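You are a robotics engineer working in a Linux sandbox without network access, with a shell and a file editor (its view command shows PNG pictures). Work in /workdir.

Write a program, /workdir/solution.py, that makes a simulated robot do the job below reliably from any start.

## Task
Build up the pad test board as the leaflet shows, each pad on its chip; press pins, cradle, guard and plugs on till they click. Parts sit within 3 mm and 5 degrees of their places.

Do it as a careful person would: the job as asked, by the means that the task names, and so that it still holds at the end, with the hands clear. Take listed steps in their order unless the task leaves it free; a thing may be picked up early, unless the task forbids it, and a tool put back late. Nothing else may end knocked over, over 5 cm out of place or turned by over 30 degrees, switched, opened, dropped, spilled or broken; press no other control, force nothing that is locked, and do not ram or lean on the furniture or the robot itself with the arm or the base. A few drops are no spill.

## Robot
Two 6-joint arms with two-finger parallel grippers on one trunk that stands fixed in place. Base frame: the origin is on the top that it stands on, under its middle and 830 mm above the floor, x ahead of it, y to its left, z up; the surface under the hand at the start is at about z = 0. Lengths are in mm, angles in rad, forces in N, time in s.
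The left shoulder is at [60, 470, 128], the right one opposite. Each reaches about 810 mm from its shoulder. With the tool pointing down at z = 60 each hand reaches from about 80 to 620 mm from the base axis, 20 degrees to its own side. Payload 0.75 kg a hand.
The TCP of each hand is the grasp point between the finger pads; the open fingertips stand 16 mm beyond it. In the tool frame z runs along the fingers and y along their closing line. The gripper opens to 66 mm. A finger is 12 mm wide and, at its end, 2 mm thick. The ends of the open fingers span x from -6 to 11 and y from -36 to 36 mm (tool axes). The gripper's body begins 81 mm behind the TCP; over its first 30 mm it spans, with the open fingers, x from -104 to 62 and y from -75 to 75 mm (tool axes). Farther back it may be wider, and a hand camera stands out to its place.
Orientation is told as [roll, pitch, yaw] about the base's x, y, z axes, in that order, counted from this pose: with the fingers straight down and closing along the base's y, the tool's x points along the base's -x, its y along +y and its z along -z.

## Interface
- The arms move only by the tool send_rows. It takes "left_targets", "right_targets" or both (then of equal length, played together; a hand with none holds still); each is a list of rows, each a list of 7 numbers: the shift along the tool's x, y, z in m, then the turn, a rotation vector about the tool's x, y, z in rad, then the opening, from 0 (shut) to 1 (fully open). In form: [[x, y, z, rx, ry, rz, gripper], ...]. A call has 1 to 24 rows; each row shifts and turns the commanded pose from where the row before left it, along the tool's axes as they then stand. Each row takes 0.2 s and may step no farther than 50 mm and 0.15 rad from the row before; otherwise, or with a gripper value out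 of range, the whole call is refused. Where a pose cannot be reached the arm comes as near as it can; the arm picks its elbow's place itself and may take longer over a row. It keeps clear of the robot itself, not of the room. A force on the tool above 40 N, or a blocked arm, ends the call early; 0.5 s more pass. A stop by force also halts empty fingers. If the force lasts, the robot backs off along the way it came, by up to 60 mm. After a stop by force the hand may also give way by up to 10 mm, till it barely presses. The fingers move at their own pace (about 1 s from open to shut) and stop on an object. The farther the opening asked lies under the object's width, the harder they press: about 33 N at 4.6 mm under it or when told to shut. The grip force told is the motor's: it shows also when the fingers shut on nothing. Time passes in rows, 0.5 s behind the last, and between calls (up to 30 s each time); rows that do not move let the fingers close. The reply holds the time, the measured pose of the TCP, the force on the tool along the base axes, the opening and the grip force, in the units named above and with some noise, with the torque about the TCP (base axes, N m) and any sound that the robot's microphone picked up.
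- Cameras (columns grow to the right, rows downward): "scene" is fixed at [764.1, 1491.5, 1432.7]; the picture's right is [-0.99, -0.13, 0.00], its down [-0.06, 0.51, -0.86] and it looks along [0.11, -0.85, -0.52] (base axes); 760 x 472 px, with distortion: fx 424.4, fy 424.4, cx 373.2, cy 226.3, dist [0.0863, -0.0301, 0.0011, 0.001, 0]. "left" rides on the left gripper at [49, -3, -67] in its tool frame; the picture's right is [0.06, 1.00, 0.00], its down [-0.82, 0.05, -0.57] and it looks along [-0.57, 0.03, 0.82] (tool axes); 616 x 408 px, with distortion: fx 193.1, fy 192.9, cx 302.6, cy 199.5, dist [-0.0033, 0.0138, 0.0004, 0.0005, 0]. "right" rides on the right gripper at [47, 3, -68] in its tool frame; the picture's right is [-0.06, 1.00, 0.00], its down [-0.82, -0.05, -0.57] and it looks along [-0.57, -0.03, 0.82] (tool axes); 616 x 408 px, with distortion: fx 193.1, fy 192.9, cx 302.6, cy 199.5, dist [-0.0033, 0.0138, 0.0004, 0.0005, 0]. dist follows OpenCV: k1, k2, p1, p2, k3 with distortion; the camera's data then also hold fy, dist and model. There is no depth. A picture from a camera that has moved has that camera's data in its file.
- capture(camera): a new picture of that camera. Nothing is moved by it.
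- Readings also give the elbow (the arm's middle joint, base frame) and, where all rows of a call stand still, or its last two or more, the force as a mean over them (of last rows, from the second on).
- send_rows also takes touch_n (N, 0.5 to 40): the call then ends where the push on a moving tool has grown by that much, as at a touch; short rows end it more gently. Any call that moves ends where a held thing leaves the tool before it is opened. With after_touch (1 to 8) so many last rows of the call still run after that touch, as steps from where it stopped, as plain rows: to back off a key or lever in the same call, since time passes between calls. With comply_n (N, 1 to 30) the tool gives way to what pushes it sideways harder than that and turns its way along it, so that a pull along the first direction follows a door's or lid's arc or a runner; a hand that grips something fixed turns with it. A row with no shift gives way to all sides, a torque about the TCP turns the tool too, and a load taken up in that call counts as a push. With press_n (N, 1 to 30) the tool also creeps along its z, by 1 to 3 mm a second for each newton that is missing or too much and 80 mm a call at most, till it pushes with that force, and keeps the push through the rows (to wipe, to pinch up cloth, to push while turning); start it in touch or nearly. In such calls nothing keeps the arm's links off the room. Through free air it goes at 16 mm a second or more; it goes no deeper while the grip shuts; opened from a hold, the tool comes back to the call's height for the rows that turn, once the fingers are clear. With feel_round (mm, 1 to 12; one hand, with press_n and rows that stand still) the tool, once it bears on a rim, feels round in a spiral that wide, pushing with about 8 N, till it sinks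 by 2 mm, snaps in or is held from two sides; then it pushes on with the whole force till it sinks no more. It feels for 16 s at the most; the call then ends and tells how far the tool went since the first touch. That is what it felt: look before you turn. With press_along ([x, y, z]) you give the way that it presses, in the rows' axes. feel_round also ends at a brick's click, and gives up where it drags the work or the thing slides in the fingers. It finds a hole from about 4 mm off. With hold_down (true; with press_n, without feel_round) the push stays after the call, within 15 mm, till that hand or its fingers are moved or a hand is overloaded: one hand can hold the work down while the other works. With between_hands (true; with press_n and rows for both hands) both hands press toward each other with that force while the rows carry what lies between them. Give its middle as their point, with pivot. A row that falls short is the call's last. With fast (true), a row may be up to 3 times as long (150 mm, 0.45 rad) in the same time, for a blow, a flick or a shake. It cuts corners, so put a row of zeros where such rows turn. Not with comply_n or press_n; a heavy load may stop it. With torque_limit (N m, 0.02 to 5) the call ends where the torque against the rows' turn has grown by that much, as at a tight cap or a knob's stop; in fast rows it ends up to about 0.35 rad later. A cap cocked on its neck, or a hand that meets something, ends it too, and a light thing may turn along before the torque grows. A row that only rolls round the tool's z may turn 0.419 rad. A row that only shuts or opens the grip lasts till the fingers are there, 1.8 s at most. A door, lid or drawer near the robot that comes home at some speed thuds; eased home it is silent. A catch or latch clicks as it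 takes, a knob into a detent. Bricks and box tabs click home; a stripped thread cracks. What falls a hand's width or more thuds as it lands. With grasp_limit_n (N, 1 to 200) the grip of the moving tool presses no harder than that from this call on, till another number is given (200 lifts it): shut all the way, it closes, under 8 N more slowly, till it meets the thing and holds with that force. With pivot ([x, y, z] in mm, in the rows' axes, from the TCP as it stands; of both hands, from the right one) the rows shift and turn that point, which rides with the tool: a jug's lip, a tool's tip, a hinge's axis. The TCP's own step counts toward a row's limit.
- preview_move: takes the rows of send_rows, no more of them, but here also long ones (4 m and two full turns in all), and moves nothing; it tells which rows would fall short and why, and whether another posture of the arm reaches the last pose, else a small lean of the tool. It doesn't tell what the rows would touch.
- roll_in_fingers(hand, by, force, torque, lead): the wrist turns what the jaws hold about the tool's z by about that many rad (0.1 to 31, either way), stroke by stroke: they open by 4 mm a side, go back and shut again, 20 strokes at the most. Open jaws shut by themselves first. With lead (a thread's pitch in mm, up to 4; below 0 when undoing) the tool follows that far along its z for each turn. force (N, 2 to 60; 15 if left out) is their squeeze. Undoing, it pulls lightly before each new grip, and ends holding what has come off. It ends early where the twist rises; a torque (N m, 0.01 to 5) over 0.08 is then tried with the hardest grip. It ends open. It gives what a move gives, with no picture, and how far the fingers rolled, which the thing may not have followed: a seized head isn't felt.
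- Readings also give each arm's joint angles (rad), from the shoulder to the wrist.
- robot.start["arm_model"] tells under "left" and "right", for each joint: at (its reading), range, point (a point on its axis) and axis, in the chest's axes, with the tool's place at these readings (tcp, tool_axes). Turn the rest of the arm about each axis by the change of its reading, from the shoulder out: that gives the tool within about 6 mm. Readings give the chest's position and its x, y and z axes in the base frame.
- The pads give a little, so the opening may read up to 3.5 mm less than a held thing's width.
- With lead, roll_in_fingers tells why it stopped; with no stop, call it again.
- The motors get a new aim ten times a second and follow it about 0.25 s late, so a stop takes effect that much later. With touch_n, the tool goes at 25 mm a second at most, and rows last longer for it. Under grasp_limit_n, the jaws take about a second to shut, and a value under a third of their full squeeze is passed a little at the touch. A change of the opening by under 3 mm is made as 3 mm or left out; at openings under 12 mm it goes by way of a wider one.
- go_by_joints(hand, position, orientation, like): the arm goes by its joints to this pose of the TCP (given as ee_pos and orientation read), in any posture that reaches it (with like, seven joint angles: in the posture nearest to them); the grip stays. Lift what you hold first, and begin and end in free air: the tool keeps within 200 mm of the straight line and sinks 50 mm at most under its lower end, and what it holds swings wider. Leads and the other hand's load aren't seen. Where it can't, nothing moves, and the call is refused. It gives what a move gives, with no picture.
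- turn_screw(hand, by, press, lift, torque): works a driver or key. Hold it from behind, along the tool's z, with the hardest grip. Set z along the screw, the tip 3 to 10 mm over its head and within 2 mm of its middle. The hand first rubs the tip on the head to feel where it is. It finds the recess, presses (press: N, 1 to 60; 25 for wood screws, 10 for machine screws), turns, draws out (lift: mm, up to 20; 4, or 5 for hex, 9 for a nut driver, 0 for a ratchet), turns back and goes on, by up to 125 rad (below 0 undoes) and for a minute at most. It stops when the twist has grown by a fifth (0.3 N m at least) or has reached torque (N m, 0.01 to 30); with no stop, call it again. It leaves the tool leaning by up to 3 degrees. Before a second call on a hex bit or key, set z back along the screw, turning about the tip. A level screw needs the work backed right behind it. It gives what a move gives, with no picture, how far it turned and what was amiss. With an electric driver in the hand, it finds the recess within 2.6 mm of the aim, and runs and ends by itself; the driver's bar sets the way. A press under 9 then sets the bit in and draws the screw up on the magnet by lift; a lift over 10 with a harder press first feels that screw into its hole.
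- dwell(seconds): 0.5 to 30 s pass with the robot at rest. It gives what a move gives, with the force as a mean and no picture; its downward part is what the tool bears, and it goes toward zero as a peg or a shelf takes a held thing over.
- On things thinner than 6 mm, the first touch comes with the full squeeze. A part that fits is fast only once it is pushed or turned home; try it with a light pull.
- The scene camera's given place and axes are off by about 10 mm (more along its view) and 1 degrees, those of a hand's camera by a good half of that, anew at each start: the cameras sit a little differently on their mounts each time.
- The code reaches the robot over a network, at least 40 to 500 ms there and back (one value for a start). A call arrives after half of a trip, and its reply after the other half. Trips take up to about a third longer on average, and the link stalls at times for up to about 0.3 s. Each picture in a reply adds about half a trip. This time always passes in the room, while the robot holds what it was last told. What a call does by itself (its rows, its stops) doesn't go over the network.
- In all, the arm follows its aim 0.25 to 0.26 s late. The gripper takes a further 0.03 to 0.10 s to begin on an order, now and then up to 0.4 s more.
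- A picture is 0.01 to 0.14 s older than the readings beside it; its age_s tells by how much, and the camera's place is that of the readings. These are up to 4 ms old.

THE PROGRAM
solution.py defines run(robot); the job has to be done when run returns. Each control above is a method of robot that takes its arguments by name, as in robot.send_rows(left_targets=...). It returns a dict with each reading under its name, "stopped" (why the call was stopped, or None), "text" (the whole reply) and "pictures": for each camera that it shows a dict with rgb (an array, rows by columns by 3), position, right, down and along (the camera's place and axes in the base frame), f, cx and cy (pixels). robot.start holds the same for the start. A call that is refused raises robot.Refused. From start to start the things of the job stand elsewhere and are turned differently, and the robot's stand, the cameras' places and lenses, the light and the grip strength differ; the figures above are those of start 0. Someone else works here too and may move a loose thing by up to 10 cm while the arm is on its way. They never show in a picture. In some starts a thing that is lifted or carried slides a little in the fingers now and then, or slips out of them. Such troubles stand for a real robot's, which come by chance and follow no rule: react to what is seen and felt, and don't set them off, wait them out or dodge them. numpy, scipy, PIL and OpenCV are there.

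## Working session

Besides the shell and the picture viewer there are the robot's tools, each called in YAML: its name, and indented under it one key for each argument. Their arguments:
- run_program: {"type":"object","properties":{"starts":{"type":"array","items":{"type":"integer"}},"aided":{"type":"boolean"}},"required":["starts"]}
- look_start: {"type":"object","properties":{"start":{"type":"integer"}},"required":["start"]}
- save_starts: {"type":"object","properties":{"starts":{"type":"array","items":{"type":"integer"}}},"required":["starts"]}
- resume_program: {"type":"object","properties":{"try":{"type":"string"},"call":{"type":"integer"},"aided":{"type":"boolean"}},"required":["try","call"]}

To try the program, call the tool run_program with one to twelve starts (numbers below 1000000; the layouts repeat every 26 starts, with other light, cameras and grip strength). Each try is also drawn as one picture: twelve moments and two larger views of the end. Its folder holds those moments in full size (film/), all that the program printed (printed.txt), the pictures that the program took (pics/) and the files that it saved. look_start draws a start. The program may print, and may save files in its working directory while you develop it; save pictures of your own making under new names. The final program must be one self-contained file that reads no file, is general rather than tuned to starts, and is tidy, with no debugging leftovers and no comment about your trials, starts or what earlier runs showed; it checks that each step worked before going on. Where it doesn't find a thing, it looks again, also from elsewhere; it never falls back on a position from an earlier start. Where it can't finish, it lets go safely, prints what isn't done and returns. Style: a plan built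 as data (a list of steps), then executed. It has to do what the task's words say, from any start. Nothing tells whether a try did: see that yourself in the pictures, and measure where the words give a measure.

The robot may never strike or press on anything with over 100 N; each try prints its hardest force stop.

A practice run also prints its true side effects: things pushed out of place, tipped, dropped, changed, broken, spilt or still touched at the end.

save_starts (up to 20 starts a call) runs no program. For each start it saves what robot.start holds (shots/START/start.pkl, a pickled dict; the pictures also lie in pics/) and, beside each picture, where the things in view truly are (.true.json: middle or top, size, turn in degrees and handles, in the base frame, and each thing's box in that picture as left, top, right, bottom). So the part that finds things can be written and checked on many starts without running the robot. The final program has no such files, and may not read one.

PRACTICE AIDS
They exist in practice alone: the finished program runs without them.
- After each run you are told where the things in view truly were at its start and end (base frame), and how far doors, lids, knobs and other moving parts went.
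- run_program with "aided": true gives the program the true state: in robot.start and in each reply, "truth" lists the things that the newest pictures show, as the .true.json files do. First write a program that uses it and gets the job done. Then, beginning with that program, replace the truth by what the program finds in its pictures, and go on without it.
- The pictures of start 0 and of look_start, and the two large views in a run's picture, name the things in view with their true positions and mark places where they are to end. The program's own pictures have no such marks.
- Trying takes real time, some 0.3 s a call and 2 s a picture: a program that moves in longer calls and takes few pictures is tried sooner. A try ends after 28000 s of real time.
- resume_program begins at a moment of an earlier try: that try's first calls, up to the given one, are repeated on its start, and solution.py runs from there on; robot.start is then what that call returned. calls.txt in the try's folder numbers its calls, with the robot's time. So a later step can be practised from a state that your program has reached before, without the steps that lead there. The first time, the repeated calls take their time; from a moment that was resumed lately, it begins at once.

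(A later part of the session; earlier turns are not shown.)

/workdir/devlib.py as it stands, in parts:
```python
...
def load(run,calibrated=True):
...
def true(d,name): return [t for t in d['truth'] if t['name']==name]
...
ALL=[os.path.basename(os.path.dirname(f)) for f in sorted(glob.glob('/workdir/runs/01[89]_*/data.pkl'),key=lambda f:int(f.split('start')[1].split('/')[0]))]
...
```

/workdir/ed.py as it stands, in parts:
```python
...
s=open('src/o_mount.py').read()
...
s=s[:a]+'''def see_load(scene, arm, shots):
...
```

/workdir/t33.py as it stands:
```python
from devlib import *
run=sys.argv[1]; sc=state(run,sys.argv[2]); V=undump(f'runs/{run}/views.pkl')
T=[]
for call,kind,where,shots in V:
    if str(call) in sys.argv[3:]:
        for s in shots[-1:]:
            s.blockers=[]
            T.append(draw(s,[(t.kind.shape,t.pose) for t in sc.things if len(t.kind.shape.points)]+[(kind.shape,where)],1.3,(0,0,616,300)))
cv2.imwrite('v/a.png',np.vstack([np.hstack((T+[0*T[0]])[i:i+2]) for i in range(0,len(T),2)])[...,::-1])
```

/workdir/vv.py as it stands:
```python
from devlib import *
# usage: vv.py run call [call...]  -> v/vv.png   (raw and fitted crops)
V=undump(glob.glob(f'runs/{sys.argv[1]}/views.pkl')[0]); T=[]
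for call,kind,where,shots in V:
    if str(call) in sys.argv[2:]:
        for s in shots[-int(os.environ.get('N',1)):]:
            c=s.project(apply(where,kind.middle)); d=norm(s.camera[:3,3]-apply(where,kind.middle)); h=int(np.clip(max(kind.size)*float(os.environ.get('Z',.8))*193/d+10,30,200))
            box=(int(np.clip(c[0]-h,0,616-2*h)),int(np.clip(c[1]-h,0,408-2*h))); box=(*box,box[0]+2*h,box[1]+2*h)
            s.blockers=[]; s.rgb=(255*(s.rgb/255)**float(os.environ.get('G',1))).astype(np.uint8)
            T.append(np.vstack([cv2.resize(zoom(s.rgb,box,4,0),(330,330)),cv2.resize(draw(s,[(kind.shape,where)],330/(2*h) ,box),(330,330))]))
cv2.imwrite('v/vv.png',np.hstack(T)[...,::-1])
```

```bash
cd /workdir && cat runs/049_start9/printed.txt | cut -c1-150 | sed -n '/\[11\]/,$p' | grep -v "closer\|taken False\| over " | head -90
```

```text
== [11] press the cradle on call 828 t=1467
  #830 move cradle Move left 2.61 True
  #838 approach cradle [0.81]
  #838   truth cradle [619 201 20] err [0.12 -1.12 0.1] tilt 0 
  #838 then Move 2.53 True
  #847 at -0.58 [0.2 0.59 0.56] 31.92 66.00 [-18 12 -3.2]
  #848 shut 56.60
  #857 held 0.76 0.76 968 [0.72 -0.02 -0.03 -0.24 -0.3 -0.06] [0.72 -0.02 -0.03 -0.24 -0.3 -0.07]
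  #857 board 0.91 86 [0.34 0.04 0.16 -0.34 -0.08 0.29]
  #883 in [0 0] 1.03 [0.23 -0.87 1.03]
  #891 TEXT left heard: snap
  #891 pushed -0.10 1 [0.5 -2.7 26] [-0.16 -0.03 -0.1]
  #901 board 0.80 340 [-1.71 0.19 0.88 0.29 0.16 -0.41]
  #901 mounted 0.72 996 [0.55 0 -0.1 0.24 0.22 0.44]
  #901 ok 73s
== [12] lay the first fan in call 901 t=1569
  #903 move fan Move left 0.86 True
  #911 approach fan [0.76]
  #911   truth fan [667 399 19] err [1.72 -1.31 0.73] tilt 0 
  #911 then Move 0.67 True
  #916 at -0.39 [0.54 -0.29 0.24] 16.47 52 [-1.8 -0.3 2.7]
  #917 shut 38.60
  #925 held 0.74 0.74 500 [0.57 -0.21 -0.66 -0.56 0.47 -0.58] [0.56 -0.27 -0.74 -0.71 0.6 -0.74]
  #925 board 0.75 805 [1.73 -0.6 -1.14 0.1 0.1 0.02]
  #925 host 0.84 453 [0.2 0.13 0.11 -0.2 -0.41 0.38]
  #935 in [0 0] -0.35 [-0.02 0.64 -0.35]
  #944 board 0.76 1602 [-0.45 0.39 0.3 0.02 0.04 0.24]
  #944 mounted 0.76 547 [-0.23 0.43 -0.02 0.04 0.04 0.45]
  #944 ok 37s
== [13] lay the second fan in call 944 t=1634
  #946 move fan Move left 1.85 True
  #954 approach fan [0.67]
  #954   truth fan [705 244 19] err [0.74 -0.64 0.5] tilt 0 
  #954 then Move 1.85 True
  #970 at -1.51 [1.31 0.83 0.88] 40.67 52 [-12 6.7 -1.6]
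  #971 shut 38.60
  #979 held 0.71 0.71 456 [0.41 -0.07 0.6 -0.5 1.61 0.69] [0.34 -0.09 0.6 -0.58 1.75 0.66]
  #979 board 0.64 851 [-0.34 -0.27 0.09 -0.36 -0.12 -0.17]
  #979 host 0.48 608 [0.29 -0.09 -0.02 0.2 -0.05 0.26]
  #991 in [0 0] 0.24 [0.78 -0.39 0.24]
  #1001 board 0.69 658 [-0.43 0.37 0.51 0.27 0.06 -0.14]
  #1001 mounted 0.66 531 [0.61 0.34 -0.04 0.06 -0.08 0.44]
  #1001 ok 44s
== [14] press the guard on call 1001 t=1714
  #1003 move guard Move left 3.79 True
  #1011 approach guard [0.82 0.42]
  #1011   truth guard [751 335 16] err [0.71 -0.46 0.1] tilt 0 
  #1011 then Move 3.78 True
  #1019 at -0.39 [0.51 -0.35 0.03] 48.25 60 [-25 9.9 -0.8]
  #1020 shut 47.20
  #1029 held 0.71 0.91 1312 [-0.05 0.12 1.78 0.14 0.05 0.12] [-5.1 -0.02 -3.33 0.1 14 0.19]
  #1029   taken True [-4.63 -0.02 -3.48 0.1 14 0.19]
  #1029 board 0.51 653 [0.63 -0.2 -0.84 0.05 0.12 -0.2]
  #1029 host 0.30 363 [0.23 -0.24 0.28 0.09 0.04 0.34]
  #1036 held 0.92 0.93 1238 [1.17 0.04 -1.25 0.1 0.83 0.01] [-6.11 -0.43 -1.15 0.12 0.83 -0.01]
  #1036 board 0.52 712 [0.12 0.53 -0.09 0.27 -0.13 0.15]
  #1036 host 0.27 546 [-0.25 -0.28 0.05 0.15 -0.08 0.11]
  #1055 in [0 0] -0.98 [0.1 -0.32 -0.98]
  #1059 pushed -6.01 0 [-0.5 1.3 9.8] [0.58 -0.06 -6.01]
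  #1060 pushed -5.71 0 [1.3 -0.7 -1] [0.7 -0.05 -5.71]
  #1060 pushed -5.71 0 [1.3 -0.7 -1] [0.7 -0.05 -5.71]
  #1069 board 0.69 162 [-1.3 -0.56 0.87 -0.31 -0.15 0.36]
  #1069 mounted 0.81 1336 [2.64 -0.2 0.25 0.08 -0.28 0.01]
press the guard on: the guard doesn't sit right
  #1071 move guard Move left 0.24 True
  #1079 approach guard []
press the guard on: the guard isn't where it was
  #1094 guard [0.42 0.41]
  #1212 guard [0.33 0.23]
press the guard on: no guard is to be seen
  #1332 guard [0.26 0.25 0.19 0.16]
press the guard on: no guard is to be seen
  #1359 FAILED 391s
== [] lay down what is held call 1359 t=2378
  #1360 ok 1s
== [18] put the leaflet back call 1360 t=2381
  #1371 leaflet 0.68 793 [8.59 -5.2 0.01 0.02 -0 -0.17]
  #1371 way 25 [-1.33 -0.93 2.28 0.04 1.28 -1.56]
  #1378 gripped 2.70 [-3.2 -2.3 -0.2]
  #1387 set 2.70 [5.4 -1.6 7] [0.8 5 -2.87]
  #1399 leaflet 0.69 718 [-3.1 3.67 -0.01 -0.03 0 0.13]
  #1401 ok 49s
== [19] take the hands away call 1401 t=2475
  #1401 ok 0s
not done: press the guard on; press the red plug in; press the white plug in; press the orange plug in
------------------------------------------------------------------------------------------------------------------------------------------------------
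```

```bash
cd /workdir && Z=1.2 N=2 G=0.6 python vv.py 049_start5 821 911 832 && python t33.py 049_start5 9 821 832
```

```text
(no output)
```

View /workdir/v/vv.png

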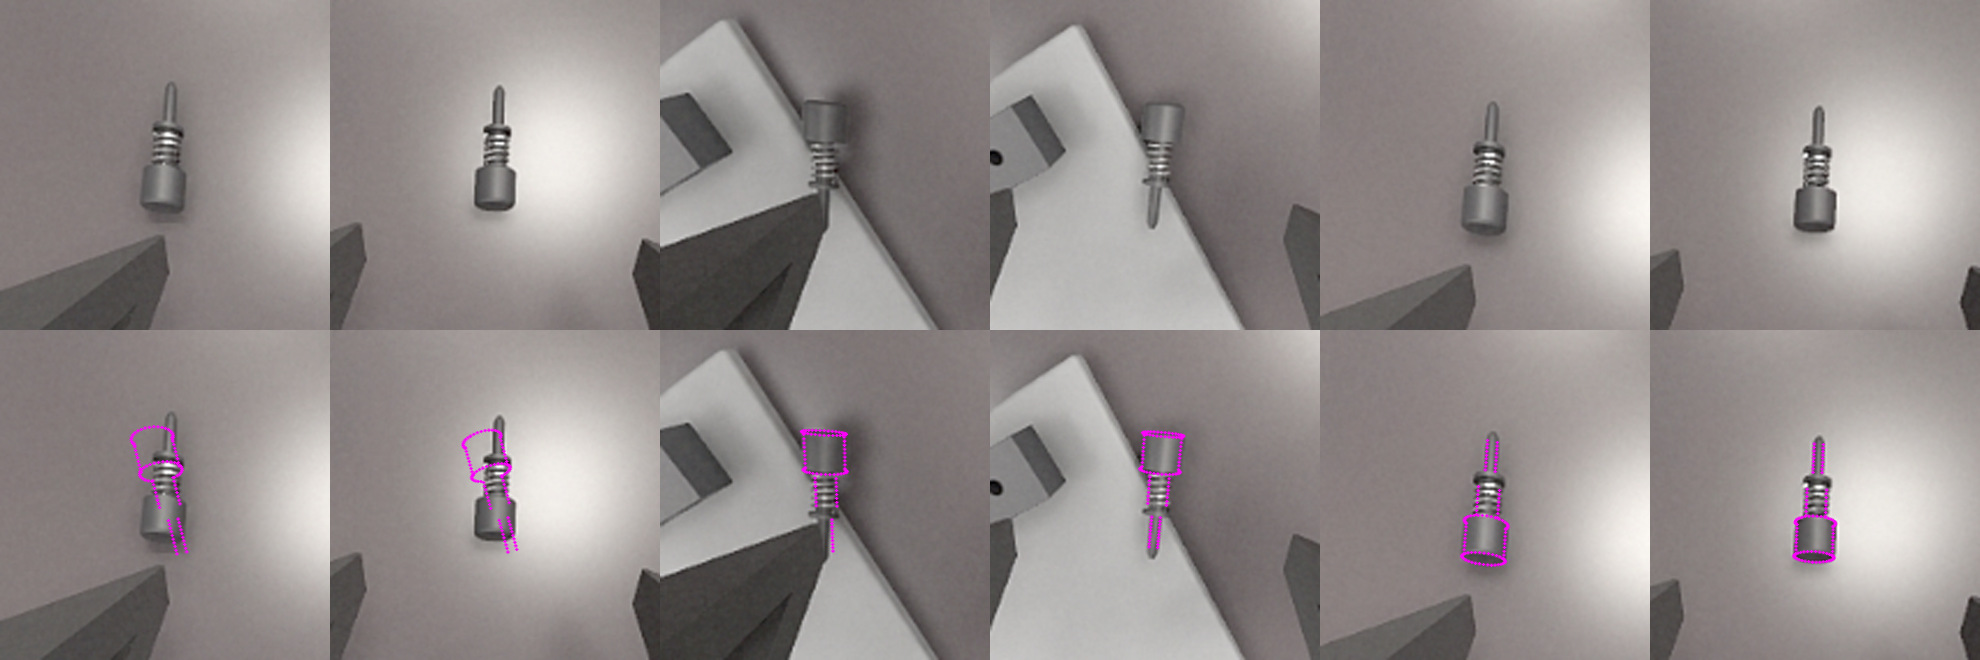

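View /workdir/v/a.png

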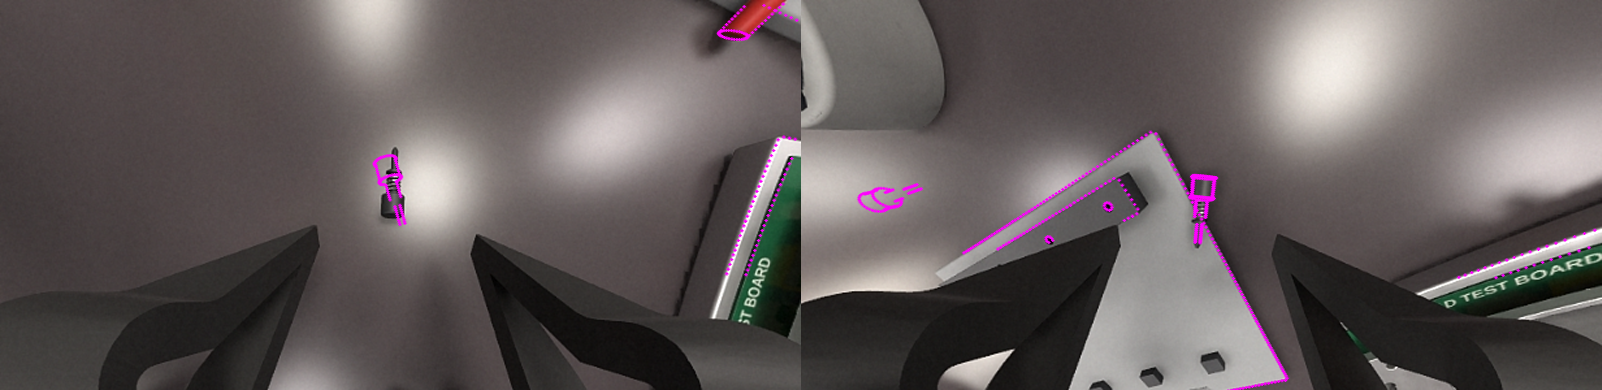

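```bash
cd /workdir && cat src/i_plan.py; grep -n "def pin_shape" -A22 src/e_parts.py; grep -n "def plug_shape" -A10 src/e_parts.py
```

```text
# ---------------------------------------------------------------- plan views

class PlanView:
    """Many pictures laid over each other, as if seen from straight above."""

    def __init__(self, shots, low, high, step, bench):
        self.shots, self.low, self.step, self.layers = shots, np.array(low, float), step, {}
        self.screens = [thing for thing in bench.things if thing.kind in (LEAFLET, SIGN)]
        x, y = (np.arange(self.low[k] + 3.5 * step, high[k] + 4 * step, 8 * step) for k in (0, 1))
        self.ground = np.stack([*np.meshgrid(x, y), np.zeros((len(y), len(x)))], -1)
        self.ground[..., 2] = ndimage.uniform_filter(bench.level(self.ground), 2)

    def layer(self, height):
        """The colours and the edges (doubled direction times clearness) of what lies that high over the ground."""
        if height not in self.layers:
            total = np.zeros((*np.multiply(self.ground.shape[:2], 8), 6), np.float32)
            for shot in self.shots:
                self._add(total, shot, self.ground + height * UP)
            total[..., :5] /= total[..., 5:] + 1e-4
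            self.layers[height] = total[..., :3], total[..., 3:5]
        return self.layers[height]

    def _add(self, total, shot, knots):
        pixels, sight = shot.project(knots), shot.camera[:3, 3] - knots
        distance = norm(sight, axis=-1)
        seen = shot.shows(pixels) & (sight[..., 2] > 0.45 * distance)
        for thing in self.screens:
            back = inverse(thing.pose)
            seen[seen] &= ~thing.kind.shape.hides(apply(back, shot.camera[:3, 3]), apply(back, knots[seen]), -12)
        if not seen.any():
            return
        rows, columns = (slice(k.min(), k.max() + 1) for k in np.nonzero(seen))
        weight = (seen * (sight[..., 2] / distance) ** 4 * (300 / distance) ** 2)[rows, columns]
        grid = cv2.resize(pixels[rows, columns].astype(np.float32), None, fx=8, fy=8)
        weight = np.maximum(2 * cv2.resize(np.float32(weight > 0), None, fx=8, fy=8) - 1, 0) * cv2.resize(
            np.float32(weight), None, fx=8, fy=8)
        weight *= cv2.remap(np.uint8(shot.free), grid, None, cv2.INTER_NEAREST)
        colour = cv2.remap(shot.smooth, grid, None, cv2.INTER_LINEAR, borderMode=cv2.BORDER_REPLICATE)
        dx, dy = (cv2.Sobel(colour, -1, k, 1 - k, scale=1 / 8) for k in (1, 0))
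        mean = np.full((1, 3), 1 / 3)
        xx, yy, xy = (cv2.transform(product, mean) for product in (dx * dx, dy * dy, dx * dy))
        clear = weight / (xx + yy + np.square(0.04 * (cv2.transform(colour, mean) + 25)))
        total[8 * rows.start:8 * rows.stop, 8 * columns.start:8 * columns.stop] += np.dstack(
            [colour * weight[..., None], (xx - yy) * clear, 2 * xy * clear, weight])

    def footprint(self, solids, where, image, low):
        """Paint the boxes of a thing at this pose into a plan image whose corner lies at low."""
        for box in solids:
            corners = apply(where, lattice(*((a, b, 2) for a, b in box.T)))[:, :2]
            cells = cv2.convexHull(np.rint((corners - low) / self.step * 16).astype(np.int32))
            cv2.fillConvexPoly(image, cells, 1, shift=4)
        return image

    def search(self, kind, rest, taken):
        """Scores and poses at which a thing that lies as rest tells would explain the edges and colours."""
        points, tangents = kind.shape.outline(apply(inverse(rest), 5000 * UP))
        points, tangents = apply(rest, points), tangents @ rest[:3, :3].T
        points, tangents = (each[np.abs(tangents[:, 2]) < 0.6] for each in (points, tangents))
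        upright_rod = kind.round and abs(rest[2, 2]) > 0.9
        heights = np.array([28] if upright_rod else kind.levels)
        levels = heights[np.abs(points[:, 2:] - heights).argmin(1)]
        radius = int((norm(points[:, :2], axis=1).max() + 14) / self.step)
        sweep = 0 if upright_rod else 2 * np.pi / (1 if kind.round else len(kind.turns))
        colour = self.layer(heights[0])[0]
        covered, blank = np.zeros(colour.shape[:2], np.float32), np.zeros((2 * radius + 1,) * 2, np.float32)
        for thing in taken:
            tall = thing.kind.solids[:, 1, 2] > thing.kind.ground + 6.5 + kind.rise
            self.footprint(thing.kind.solids[tall], thing.pose, covered, self.low)
        if kind.paint:
            black = kind.paint == "black"
            match = cv2.dilate(colour_match(kind.paint, colour), self.disc(3.5 * black))
            near, far = self.disc(8 if black else 3), self.disc(12 if black else 8)
        down, across = np.indices(blank.shape) - radius
        found = []
        for yaw in np.linspace(0, sweep, int(sweep * radius / 3) + 1, endpoint=False):
            cells = np.rint(apply(turn("z", yaw), points)[:, 1::-1] / self.step).astype(int) + radius
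            doubled = 2 * (np.arctan2(tangents[:, 1], tangents[:, 0]) + yaw) + np.pi
            score = 0
            for level in heights:
                for channel, wave in enumerate((np.cos, np.sin)):
                    kernel = blank.copy()
                    np.add.at(kernel, tuple(cells[levels == level].T), wave(doubled[levels == level]) / len(points))
                    score = score + correlate(self.layer(level)[1][..., channel], kernel)
            if kind.paint:
                inside = self.footprint(kind.solids, turn("z", yaw) @ rest, blank.copy(), -radius * self.step)
                around = cv2.dilate(inside, far) - cv2.dilate(inside, near)
                left = down * np.cos(yaw) > across * np.sin(yaw)
                own, *sides = (correlate(match, area / area.sum()) for area in (inside, around * left, around * ~left))
                score *= np.sqrt(np.clip(own - np.maximum(*sides) + 0.15, 0, 1))
            peaks = np.argwhere((score == cv2.dilate(score, np.ones((5, 5)))) & (score > 0.05) & (covered == 0))
            for row, column in peaks[np.argsort(-score[tuple(peaks.T)])[:12]]:
                x, y = self.low + self.step * np.array([column, row])
                found.append((score[row, column], flat(x, y, self.ground[row // 8, column // 8, 2], yaw) @ rest))
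        return found

    def clutter(self, kind, where):
        """The share of sharp edges on the ground that a thing at this pose would cover; glare has none."""
        edges = norm(self.layer(0)[1], axis=2)
        sharp = cv2.morphologyEx(edges, cv2.MORPH_TOPHAT, np.ones((5, 5))) > 0.35
        under = self.footprint(kind.solids, where, 0 * edges, self.low) > 0
        return np.mean(sharp[under]) if under.any() else 1.0

    def disc(self, radius):
        return cv2.getStructuringElement(cv2.MORPH_ELLIPSE, (int(2 * radius / self.step) | 1,) * 2)

    def suggest(self, kind, taken, count, apart, lever=0):
        """The best scores and poses for a kind that differ by more than apart mm, at lever mm from the middle."""
        found = [each for rest in kind.rests for each in self.search(kind, rest, taken)]
        return distinct(found, kind.middle + lever * np.vstack([np.eye(3), -np.eye(3)]), apart, count)


def distinct(found, points, apart, count):
    """The best of the scored poses that carry the points to different places."""
    kept, places = [], np.zeros((0, len(points), 3))
    for score, where in sorted(found, key=lambda pair: -pair[0]):
        place = apply(where, points)
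        if len(kept) < count and (norm(places - place, axis=2).max(1) > apart).all():
            kept, places = kept + [(score, where)], np.vstack([places, [place]])
    return kept


def correlate(image, kernel):
    return cv2.filter2D(image, -1, kernel, borderType=cv2.BORDER_CONSTANT)


def colour_match(paint, colour):
    """How well colours (rows, columns, rgb) suit a paint; a step of 1 is a clear difference."""
    hue, saturation, value = np.moveaxis(cv2.cvtColor(np.float32(colour), cv2.COLOR_RGB2HSV), -1, 0)
    if paint == "black":
        return 2 * np.log(120 / (value + 8))
    if paint == "white":
        return 3 * np.log(value + 8) - 6 * np.maximum(saturation - 0.15, 0)
    first, last, least = paint
    astray = np.abs(wrap((hue - (first + last) / 2) * DEG)) / DEG - (last - first) / 2
    washed_out = (least < 0.15) * 0.4 * ramp(np.min(colour, -1), 235, 250)
    return np.float32(np.maximum(ramp(astray, 8, 0) * ramp(saturation, least / 2, least), washed_out))
67:def pin_shape(pitch):
68-    shape = Shape(pitch, "dark rim", waist=29).rod(0, 0, 12.3, 30.1, 41.8, "sides").rod(0, 0, 6.6, 17.5, 28.5, "sides")
69-    shape.ring(0, 0, 13.6, 30.1).ring(0, 0, 13.4, 41.8)
70-    return shape.rod(0, 0, 9, 14.9, 17, "").rod(0, 0, 3.1, 1.5, 14.5, "sides")
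71-
72-
73-def plug_shape(pitch, tone):
74-    return Shape(pitch, tone, waist=10).rod(0, 0, 12.6, 10.2, 31.7).rod(0, 0, 3.8, 1.5, 10.2, "sides")
75-
76-
77-def tray_shape(pitch, length, rack, holes):
78-    shape = Shape(pitch).box(0, 0, length, 220, 0, 8, "top").box(0, 88, rack, 22, 8, 26.5, "top")
79-    for x in holes:
80-        shape.ring(x, 88, 4.5, 26.5)
81-    return shape
82-
83-
84-def leaflet_shape(pitch):
85-    shape = Shape(pitch).line((-210, -96, 2), (210, -96, 2)).line((-210, 57, 264), (210, 57, 264))
86-    for side in (-210, 210):
87-        shape.line((side, -96, 2), (side, 57, 264))
88-    for step in range(12):
89-        front = -96 + 12.75 * (step + 1)
73:def plug_shape(pitch, tone):
74-    return Shape(pitch, tone, waist=10).rod(0, 0, 12.6, 10.2, 31.7).rod(0, 0, 3.8, 1.5, 10.2, "sides")
75-
76-
77-def tray_shape(pitch, length, rack, holes):
78-    shape = Shape(pitch).box(0, 0, length, 220, 0, 8, "top").box(0, 88, rack, 22, 8, 26.5, "top")
79-    for x in holes:
80-        shape.ring(x, 88, 4.5, 26.5)
81-    return shape
82-
83-
```

```bash
cd /workdir && cat src/c_shape.py; cat runs/049_start20/printed.txt | cut -c1-150 | sed -n '/\[14\]/,$p' | grep -v "closer\|taken False\| over " | head -50
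```

```text
# ---------------------------------------------------------------- shapes

class Shape:
    """A part: boxes and upright rods that hide what lies behind them, and edges that show.

    tone tells how the sides of its rods show: "light" against all around them, or as a "dark rim".
    What lies below the waist has to fit as well as what lies above it. The first of its edge points, as many as
    landmarks tells, stay plain from any side."""

    def __init__(self, pitch, tone=None, waist=0):
        self.pitch, self.tone, self.waist, self.landmarks = pitch, tone, waist, 0 if waist else None
        self.boxes, self.rods, self.sides = np.zeros((0, 2, 3)), np.zeros((0, 5)), []
        self.points, self.tangents = np.zeros((0, 3)), np.zeros((0, 3))

    def _add(self, points, tangents):
        self.points = np.vstack([self.points, points])
        self.tangents = np.vstack([self.tangents, tangents])
        return self

    def _along(self, a, b):
        a, b = np.array(a, float), np.array(b, float)
        count = max(1, int(norm(b - a) / self.pitch))
        share = (np.arange(count)[:, None] + 0.7) / (count + 0.4)
        return a + share * (b - a), np.tile(unit(b - a), (count, 1))

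    def line(self, a, b):
        return self._add(*self._along(a, b))

    def frame(self, x, y, length, width, z):
        corners = [(x + i * length / 2, y + j * width / 2, z)
                   for i, j in ((-1, -1), (1, -1), (1, 1), (-1, 1))]
        for k in range(4):
            self.line(corners[k - 1], corners[k])
        return self

    def ring(self, x, y, diameter, z):
        count = max(10, int(np.pi * diameter / self.pitch))
        angle = np.arange(count) * 2 * np.pi / count
        radial = np.c_[np.cos(angle), np.sin(angle), 0 * angle]
        return self._add(radial * diameter / 2 + (x, y, z), np.cross(UP, radial))

    def box(self, x, y, length, width, bottom, top, edges="top foot corners"):
        solid = [(x - length / 2, y - width / 2, bottom), (x + length / 2, y + width / 2, top)]
        self.boxes = np.vstack([self.boxes, [solid]])
        if "top" in edges:
            self.frame(x, y, length, width, top)
        if "foot" in edges:
            self.frame(x, y, length, width, bottom)
        if "corners" in edges:
            for i in (x - length / 2, x + length / 2):
                for j in (y - width / 2, y + width / 2):
                    self.line((i, j, bottom), (i, j, top))
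        return self

    def rod(self, x, y, diameter, bottom, top, edges="top foot sides"):
        self.rods = np.vstack([self.rods, (x, y, diameter / 2, bottom, top)])
        if "top" in edges:
            self.ring(x, y, diameter, top)
        if "foot" in edges:
            self.ring(x, y, diameter, bottom)
        if "sides" in edges:
            self.sides.append((self._along((x, y, bottom), (x, y, top))[0], diameter / 2))
        return self

    def joined(self, other, offset):
        """This shape with another one, shifted by offset, as part of it."""
        whole = copy.copy(self)
        whole.boxes = np.vstack([self.boxes, other.boxes + offset])
        whole.rods = np.vstack([self.rods, other.rods + np.r_[offset[:2], 0, offset[2], offset[2]]])
        return whole._add(other.points[:other.landmarks] + offset, other.tangents[:other.landmarks])

    def hides(self, eye, points, slack=0.25):
        """Which of the points lie behind a solid, seen from eye (both in the part's frame)."""
        rays = points - eye
        rays = np.where(np.abs(rays) < 1e-9, 1e-9, rays)[:, None]
        low = (self.boxes[:, 0] + slack - eye) / rays
        high = (self.boxes[:, 1] - slack - eye) / rays
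        enter, leave = np.minimum(low, high).max(2), np.maximum(low, high).min(2)
        hidden = ((enter < leave) & (enter < 1) & (leave > 0)).any(1)
        offset = eye[:2] - self.rods[:, :2]
        a, b = (rays[..., :2] ** 2).sum(2), (rays[..., :2] * offset).sum(2)
        square = b * b - a * ((offset ** 2).sum(1) - (self.rods[:, 2] - slack) ** 2)
        root = np.sqrt(np.maximum(square, 0))
        low = (self.rods[:, 3] + slack - eye[2]) / rays[..., 2]
        high = (self.rods[:, 4] - slack - eye[2]) / rays[..., 2]
        enter = np.maximum((-b - root) / a, np.minimum(low, high))
        leave = np.minimum((-b + root) / a, np.maximum(low, high))
        return hidden | ((square > 0) & (enter < leave) & (enter < 1) & (leave > 0)).any(1)

    def edges(self, eye):
        """All edge points and their directions, with the rods' outlines as seen from eye."""
        points, tangents = [self.points], [self.tangents]
        for axis, radius in self.sides:
            toward = (eye - axis[0]) * (1, 1, 0)
            cosine = min(radius / max(norm(toward), 1e-6), 1.0)
            toward = unit(toward)
            for sign in (-1, 1):
                radial = cosine * toward + sign * np.sqrt(1 - cosine ** 2) * np.cross(UP, toward)
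                points.append(axis + radius * radial)
                tangents.append(np.tile(sign * UP, (len(axis), 1)))
        return np.vstack(points), np.vstack(tangents)

    def outline(self, eye):
        points, tangents = self.edges(eye)
        seen = ~self.hides(eye, points)
        return points[seen], tangents[seen]
== [14] press the guard on call 1290 t=1888
  #1292 move guard Move left 0.63 True
  #1300 approach guard [0.87]
  #1300   truth guard [686 394 16] err [-2.94 5.51 -0.1] tilt 0 
  #1300 then Move 0.64 True
  #1306 at -0.78 [0.57 -0.36 0.6] 24.07 60 [-15 -0.3 -1]
  #1307 shut 47.30
  #1315 held 0.79 0.79 1436 [0.01 -0.01 0.88 -0.5 -0.28 0.23] [0.01 -0.01 0.88 -0.51 -0.28 0.23]
  #1315 board 0.61 622 [0.82 -0.25 -0.16 -0.4 -0.52 0.25]
  #1315 host 0.38 387 [0.13 0.23 0.66 0.18 0.12 -0.2]
  #1331 in [0 0] 1.01 [0.23 -0.71 1.01]
  #1335 TEXT left heard: snap
  #1335 pushed -0.11 1 [7.7 -9.1 20] [-0.03 -0.19 -0.11]
  #1345 board 0.70 897 [0.29 0.8 0.87 0.62 0.18 -0.45]
  #1345 mounted 0.81 1520 [0.16 -0.25 0.02 0.07 0.05 0.12]
  #1345 ok 51s
== [15] press the red plug in call 1345 t=1957
  #1347 move red plug Move left 4.09 False
  #1354 approach red plug [0.1 0.06 0.04 0.02]
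press the red plug in: the red plug isn't where it was
  #1370 red plug [0.71 0.3 0.25 0.18 0.17]
  #1370   truth red plug [424 306 8.05] err [-1.49 3.37 1.05] tilt 89 
  #1371 move red plug Move left 3.41 False
  #1378 approach red plug [0.64 0.19 0.17 0.05]
  #1378   truth red plug [423 307 8.03] err [-1.6 3.53 1.03] tilt 89 
  #1378 then Move 3.27 True
  #1384 at 0.74 [0.06 0.2 -0.82] 29.84 24.60 [-1.9 0.3 4]
  #1385 shut 11.60
  #1394 held 0.85 0.85 100 [0.9 0.03 0.28 -0.41 -0.08 0] [1.48 -0 0.55 -0.76 -3.17 0]
  #1394 board 0.74 1233 [-0.2 -1.31 0.35 -0.34 -0.29 -0.32]
  #1418 in [0 0] 0.42 [-0.22 -0.13 0.42]
  #1424 TEXT left heard: snap
  #1424 pushed -0.36 1 [15 -5.3 17] [-0.05 0.13 -0.36]
  #1434 board 0.66 1328 [-0.16 0.62 -0.91 -0.5 0.29 0.53]
  #1434 mounted 0.58 144 [-1.34 0.24 -0.01 0.02 -0.03 0]
  #1434 ok 91s
== [16] press the white plug in call 1434 t=2082
  #1436 move white plug Move left 4.27 False
ses[1:], spread(4, (14, 14, 0.01)), self.rng, 1, 12)
  File "solution.py", line 913, in best_fit
    fits.append(fit_shape(shots, kind.shape, guess, 2 * sigma, (2.5, 2, 1.5), start))
                ~~~~~~~~~^^^^^^^^^^^^^^^^^^^^^^^^^^^^^^^^^^^^^^^^^^^^^^^^^^^^^^^^^^^
  File "solution.py", line 458, in fit_shape
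    drift, step = to_twist(inverse(guess) @ where), np.zeros(6)
                  ~~~~~~~~^^^^^^^^^^^^^^^^^^^^^^^^
  File "solution.py", line 75, in to_twist
    return np.concatenate([t[..., :3, 3], Rotation.from_matrix(t[..., :3, :3]).as_rotvec()], -1)
                                          ~~~~~~~~~~~~~~~~~~~~^^^^^^^^^^^^^^^^
  File "scipy/spatial/transform/_rotation.pyx", line 1143, in scipy.spatial.transform._rotation.Rotation.from_matrix
ValueError: Non-positive determinant (left-handed or null coordinate frame) in rotation matrix 0: [[1. 1. 1.]
```

```bash
cd /workdir && python t33.py 049_start11 6 408 512 601 612 623 705
```

```text
(no output)
```

View /workdir/v/a.png

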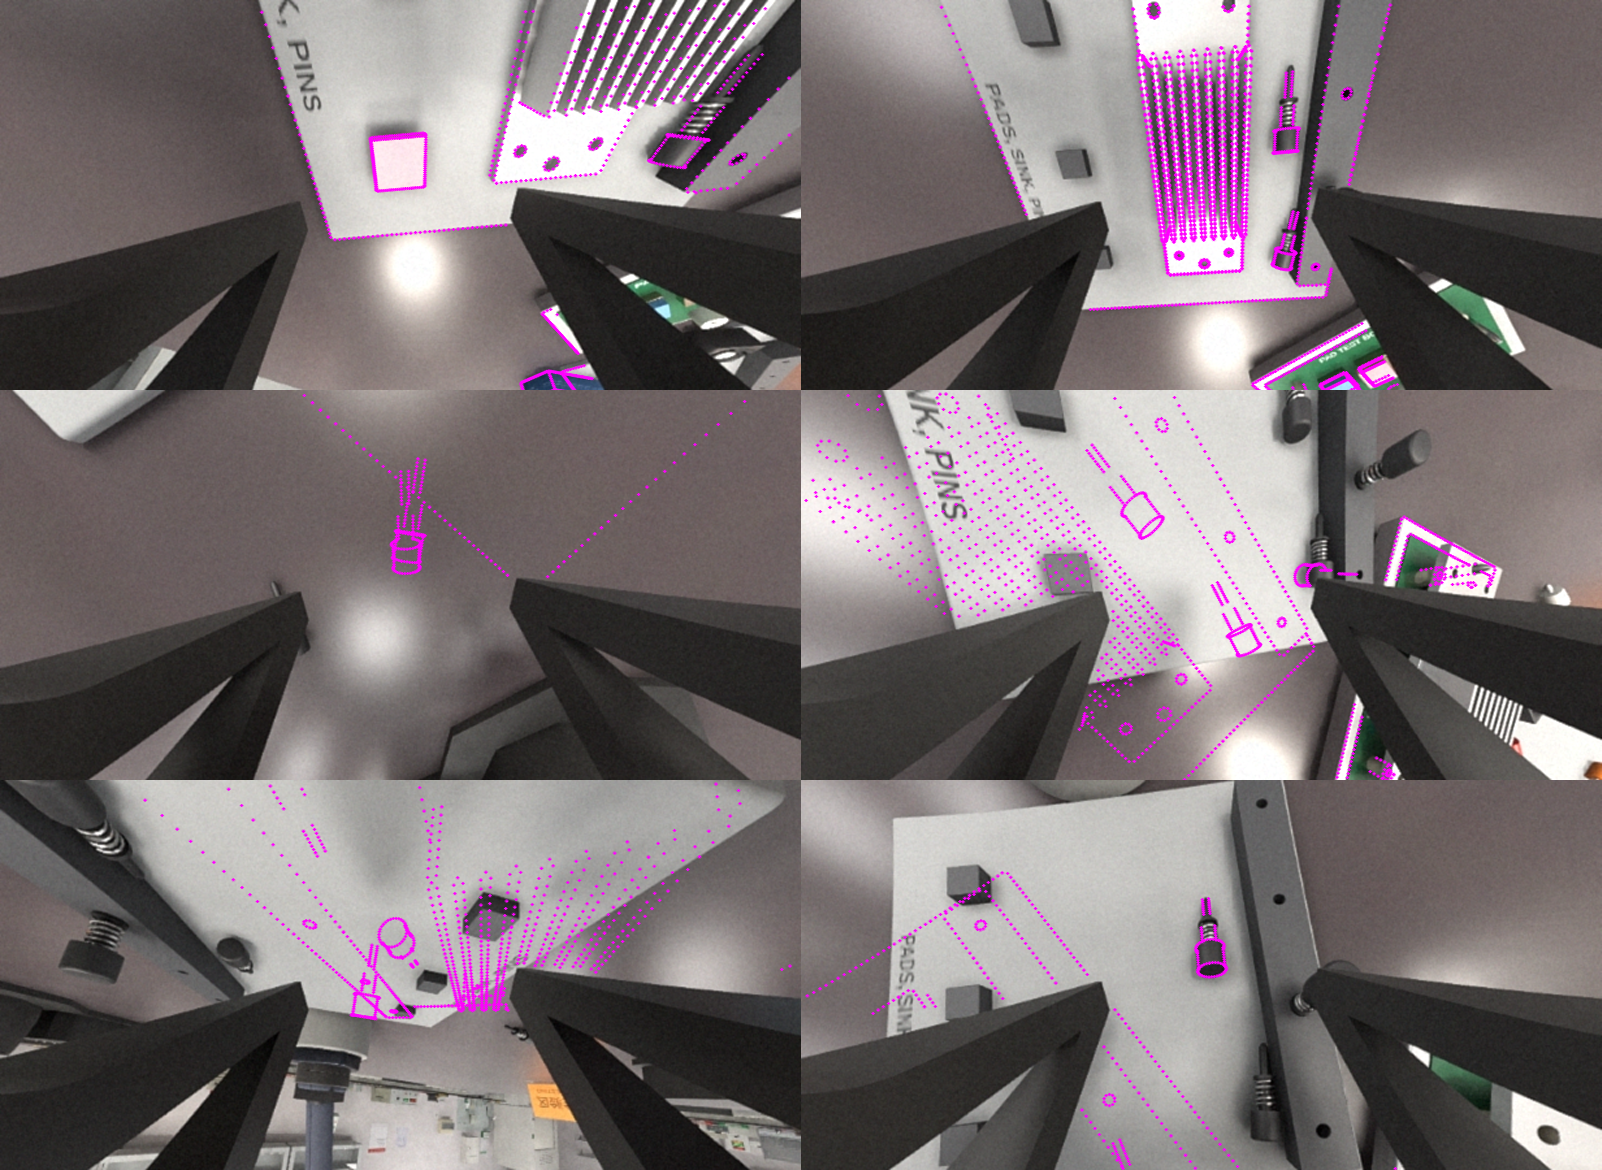

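```bash
cd /workdir && cat p3.py; sed -n 30,46p runs/049_start11/printed.txt | cut -c1-120; python - <<'E'
import os;os.chdir('/workdir')
from devlib import *
import collections
d=load(ALL[3]); print(collections.Counter(str(s.tag) for s in d['shots'])); print(true(d,'push pin')[0])
E
du -sh runs; df -h /workdir | tail -1; free -g | head -2
```

```text
from devlib import *
from multiprocessing import Pool
cv2.setNumThreads(1)
import time
TN={'heat sink':[SINK],'fan cradle':[CRADLE],'fan guard':[GUARD],'cooling fan':[FAN],'push pin':[PIN],'gap pad':[BLUE_PAD,PINK_PAD,YELLOW_PAD],'sensor plug':[RED_PLUG,WHITE_PLUG,ORANGE_PLUG]}
def one(r):
    d,sc=scene(r); t0=time.time(); out=[]; A=d['shots']
    sc.things+=[Thing(FOOT,shift(*a.link.stand[:2,3],0)) for a in sc.arms]; base=list(sc.things)
    for name,kinds in TN.items():
      found=[]
      for i,s in enumerate(A):
        if s.tag!=name: continue
        S=[s]+([A[i+1]] if i+1<len(A) and A[i+1].tag==name+' 2' else []); sc.screen(S)
        t=[t for t in true(d,name) if norm(t['centre']-s.at)<1][0]
        for k in kinds:
            if 'pad' in name and k.size[2]!=t['size'][2]: continue
            if 'plug' in name and k is not WHITE_PLUG and paint_seen(S,k,shift(*s.at)@shift(z=-21))<.1 and i%3: continue
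            res=[]
            for m,w in sc.recognise(S,k,s.at,70):
                f=Fit(w,m,0,0); g=w; c=apply(f.pose,k.middle)
                res.append(dict(m=m,paint=paint_seen(S,k,f.pose),score=f.score,count=f.count,pose=f.pose,guess=g,err=c-s.at,anyerr=min(norm(c-u['centre']) for u in true(d,name)),tilt=np.arccos(np.clip(f.pose[2,2],-1,1))/DEG))
            out.append(dict(run=r,name=name,kind=k.name,i=i,n=len(S),t=t,res=res))
            good=[x for x in res if norm(x['err'])<14]
            if good and 'plug' not in name and 'pin' not in name: found.append(Thing(k,max(good,key=lambda x:x['m'])['pose']))
      sc.things+=found
    print(r,f'{time.time()-t0:.0f}s',end=' ',flush=True)
    return out
if __name__=='__main__': pickle.dump(sum(Pool(2).map(one,ALL,1),[]),open('v/close.pkl','wb'))
  #310   truth red plug [485 131 14] err [-6.5 -0.34 0.48] tilt 89 
  #310 orange plug [0.65 0.38 0.29 0.27 0.27]
  #310   truth orange plug [629 269 14] err [-6.44 1.41 0.12] tilt 90 
  #310 pin [0.8 0.68 0.42 0.42 0.42 0.39 0.35 0.34]
  #316  closer 0.27
  #325  closer 0.67
  #331  closer 0.75
  #340  closer 0.10
  #349  closer 0.61
  #349   truth pin [244 -84 15] err [-4.43 0.57 1.13] tilt 82 
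  #349   truth pin [170 -109 14] err [-4.16 -1.12 -0.21] tilt 82 
  #349   truth pin [87 -229 9.24] err [-2.9 -1.71 0.24] tilt 96 
  #349 white plug [0.71 0.48 0.44 0.38 0.36]
  #349   truth white plug [382 245 8.36] err [-6.94 -0.37 2.36] tilt 89 
  #349 ok 460s
== [3] lay the blue pad on its chip call 349 t=688
  #351 move blue pad Move right 0.15 True
Counter({'survey': 20, 'board': 16, 'push pin': 4, 'push pin 2': 4, 'sensor plug': 3, 'gap pad': 3, 'gap pad 2': 3, 'fingers': 2, 'cooling fan': 2, 'cooling fan 2': 2, 'sensor plug 2': 2, 'fan board': 1, 'fan board 2': 1, 'fan cradle': 1, 'fan cradle 2': 1, 'fan guard': 1, 'fan guard 2': 1, 'heat sink': 1, 'heat sink 2': 1, 'heat sink board': 1, 'heat sink board 2': 1})
{'name': 'push pin', 'centre': [354.0, -154.0, 14.0], 'size': [14.0, 14.0, 42.0], 'yaw': -60.0, 'tilt': 83, 'foot_top_z': [3.0, 24.0]}
3.8G	runs
/dev/vda        252G  5.3G   76G   7% /
               total        used        free      shared  buff/cache   available
Mem:               3           0           3           0           0           3
```

```bash
cd /workdir && cat src/m_survey.py; cat runs/049_start11/pics/100*.json 2>/dev/null | head -c 600; ls runs/049_start11/pics | wc -l
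```

```text
# ---------------------------------------------------------------- getting the bearings

def overlook(scene):
    """Pictures of the whole bench from both hands, whose cameras are placed on the way."""
    for arm in scene.arms:
        arm.follow(np.linspace(arm.q, at_height(arm.link, arm.q, max(320, arm.tool[2, 3])), 6)[1:], 0)
    for arm in scene.arms:
        sweep(arm, lookout(arm, *LOOKOUTS[0]))
    shots = []
    for arm in scene.arms:
        placed = False
        for place in LOOKOUTS:
            sweep(arm, lookout(arm, *place))
            shots.append(arm.look())
            if not placed:
                arm.grip(20)
                placed = find_lens(arm, [shots[-1], arm.look()])
                arm.grip(OPEN)
        sweep(arm, lookout(arm, *LOOKOUTS[0]))
        if not placed:
            raise Setback(f"the {arm.name} camera doesn't show the fingers")
    for shot in shots:
        shot.refresh()
    return shots


def get_bearings(scene):
    """Find the board, the trays and the leaflet, and learn how each arm differs from its readings."""
    scene.overview += overlook(scene)
    scene.find_board(scene.overview)
    if not scene.board:
        raise Setback("the board isn't to be seen")
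    scene.calibrate(scene.overview, (8,))
    scene.find_furniture(scene.overview)
    for arm in scene.arms:
        for distance in np.linspace(340, 230, 8):
            scene.overview += look_at(scene, arm, scene.board.centre, distance, [scene.board], anyhow=True)
        park(scene, arm)
    scene.find_board(scene.overview)
    scene.calibrate(scene.overview, (8, 3))
    scene.find_furniture(scene.overview)
    for kind in (SINK_TRAY, FAN_TRAY, LEAFLET):
        if not scene.of(kind):
            raise Setback(f"the {kind.name} isn't to be seen")


# ---------------------------------------------------------------- the leaflet

LEAFLET_HOLD = shift(0, 57, 264) @ turn("x", -30.3 * DEG) @ shift(z=-12) @ pose(DOWNWARD)
LEAFLET_LIFT = 55


def find_leaflet(scene, arm):
    """Look at the leaflet from above and note where it stands; False if it isn't near where it was."""
    leaflet, = scene.of(LEAFLET)
    shots = []
    for x in (-170, 170, 0):
        shots += look_at(scene, arm, apply(leaflet.pose, (x, 20, 200)), 260, [leaflet])
    scene.screen(shots, leaflet)
    fit = best_fit(shots, LEAFLET, [leaflet.pose], spread((25, 25, 0.01), (0.01, 0.01, 6)), scene.rng, 8, 40, 0.5)
    note("leaflet", fit.score, fit.count, to_twist(inverse(leaflet.pose) @ fit.pose) / spread(1, 1))  #D
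    found = fit.score > 0.25 and paper_share(shots, fit.pose) > 0.6
    if found:
        leaflet.pose = flat(*fit.pose[:2, 3], 0, heading(fit.pose))
    return found


def leaflet_way(scene, arm, goal):
    """The least gap, and the leaflet's poses, on its best way round the arm's turret to goal."""
    leaflet, = scene.of(LEAFLET)
    axis = shift(*arm.link.stand[:2, 3])
    start, end = (inverse(axis) @ shift(z=LEAFLET_LIFT) @ where for where in (leaflet.pose, goal))
    swing = np.diff([np.arctan2(where[1, 3], where[0, 3]) for where in (start, end)])[0]
    ways = []
    for inward in (0, 15, 30, 45, -15):
        drawn = shift(*-inward * unit(start[:2, 3])) @ start
        round_ = [turn("z", angle) @ drawn for angle in np.linspace(0, swing, int(abs(swing) / 0.05) + 2)]
        way = axis @ np.vstack([between(start, drawn, 12), round_, between(round_[-1], end, 12)])
        skin = LEAFLET.skin @ np.swapaxes(way[:, :3, :3], 1, 2) + way[:, None, :3, 3]
        gap = min(gaps(thing.kind.solids, thing.pose, skin, np.zeros(skin.shape[1]))[2:-2].min(initial=60)
                  for thing in scene.of(POST, SIGN))
        ways.append((min(gap, norm(skin[..., :2] - axis[:2, 3], axis=2).min() - 70, 25), way))
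    return max(ways, key=lambda pair: pair[0])


def carry_leaflet(scene, arm, goal):
    """Take the leaflet by its top edge and stand it at goal."""
    leaflet, = scene.of(LEAFLET)
    make_way(scene, arm)
    for _ in range(5):
        if not find_leaflet(scene, arm):
            scene.things.remove(leaflet)
            shots = [shot for place in OUTER_LOOKOUTS + LOOKOUTS[:6] for shot in [look_from(arm, place)]]
            scene.pick_out(shots, PlanView(shots, (-500, -1000), (700, 1000), 5, scene), LEAFLET, 14)
            leaflet, = scene.of(LEAFLET) or [leaflet]
            scene.things = [thing for thing in scene.things if thing is not leaflet] + [leaflet]
            continue
        miss = to_twist(inverse(goal) @ leaflet.pose)
        if norm(miss[:3]) < 22 and norm(miss[3:]) < 8 * DEG:
            return park(scene, arm)
        gap, way = leaflet_way(scene, arm, goal)
        hold = min((LEAFLET_HOLD, LEAFLET_HOLD @ turn("z", np.pi)),
                   key=lambda each: abs(arm.link.solve(leaflet.pose @ each)[0][5]))
        note("way", gap, arm.link.solve(leaflet.pose @ hold)[0])  #D
        arm.grip(OPEN)
        go(scene, arm, arm.link.solve(leaflet.pose @ hold @ shift(z=-75))[0])
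        if not arm.line(leaflet.pose @ hold, 6):
            arm.line(leaflet.pose @ hold @ shift(z=-75), 15)
            continue
        arm.settle(leaflet.pose @ hold, FINGERTIP, across=2, tries=3)
        arm.grip(0)
        note("gripped", arm.opening, arm.force)  #D
        if arm.opening > 1 and arm.line(way[0] @ hold, 8) and arm.follow(arm.link.solve(way @ hold)[0]):
            arm.settle(way[-1] @ hold, FINGERTIP, across=3, tries=3)
        reached = arm.tool @ inverse(hold)
        leaflet.pose = flat(*reached[:2, 3], 0, heading(reached))
        if arm.opening > 1:
            arm.line(shift(z=6) @ leaflet.pose @ hold, 6)
            arm.lower(leaflet.pose @ hold, FINGERTIP, 8, -3)
            arm.relax()
        note("set", arm.opening, arm.force, arm.tool[:3, 3] - (goal @ hold)[:3, 3])  #D
        arm.grip(OPEN)
        arm.line(arm.tool @ shift(z=-75), 15)
    raise Setback("the leaflet doesn't stand where it should")


def look_from(arm, place):
    arm.follow(np.linspace(arm.q, at_height(arm.link, arm.q, max(310, arm.tool[2, 3])), 6)[1:], 0)
    sweep(arm, lookout(arm, *place))
    return arm.look()


def set_leaflet_aside(scene):
    """If the leaflet stands between an arm and the parts, stand it on the bare top beside that arm."""
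    leaflet, = scene.of(LEAFLET)
    home = leaflet.pose if scene.leaflet_home is None else scene.leaflet_home
    arm = scene.nearest_arm(home[:3, 3])
    axis = shift(*arm.link.stand[:2, 3])
    if norm(home[:2, 3] - axis[:2, 3]) > 400:
        return
    make_way(scene, arm)
    shots = [look_from(arm, place) for place in OUTER_LOOKOUTS]
    plan = PlanView(shots, axis[:2, 3] - 750, axis[:2, 3] + 750, 5, scene)
    scene.things += [Thing(SIGN, where) for score, where in plan.suggest(SIGN, scene.of(SIGN), 1, 0) if score > 0.25]
    for swing in (125, 135, 115, 145, 105):
        goal = axis @ turn("z", -arm.link.side * swing * DEG) @ inverse(axis) @ home
        note("aside", swing, plan.clutter(LEAFLET, goal), leaflet_way(scene, arm, goal)[0])  #D
        if plan.clutter(LEAFLET, goal) < 0.015 and leaflet_way(scene, arm, goal)[0] > 0:
            scene.leaflet_home = home
            return carry_leaflet(scene, arm, goal)
    park(scene, arm)


def put_leaflet_back(scene):
    if scene.leaflet_home is not None:
        carry_leaflet(scene, scene.nearest_arm(scene.leaflet_home[:3, 3]), scene.leaflet_home)
        scene.leaflet_home = None
314
```

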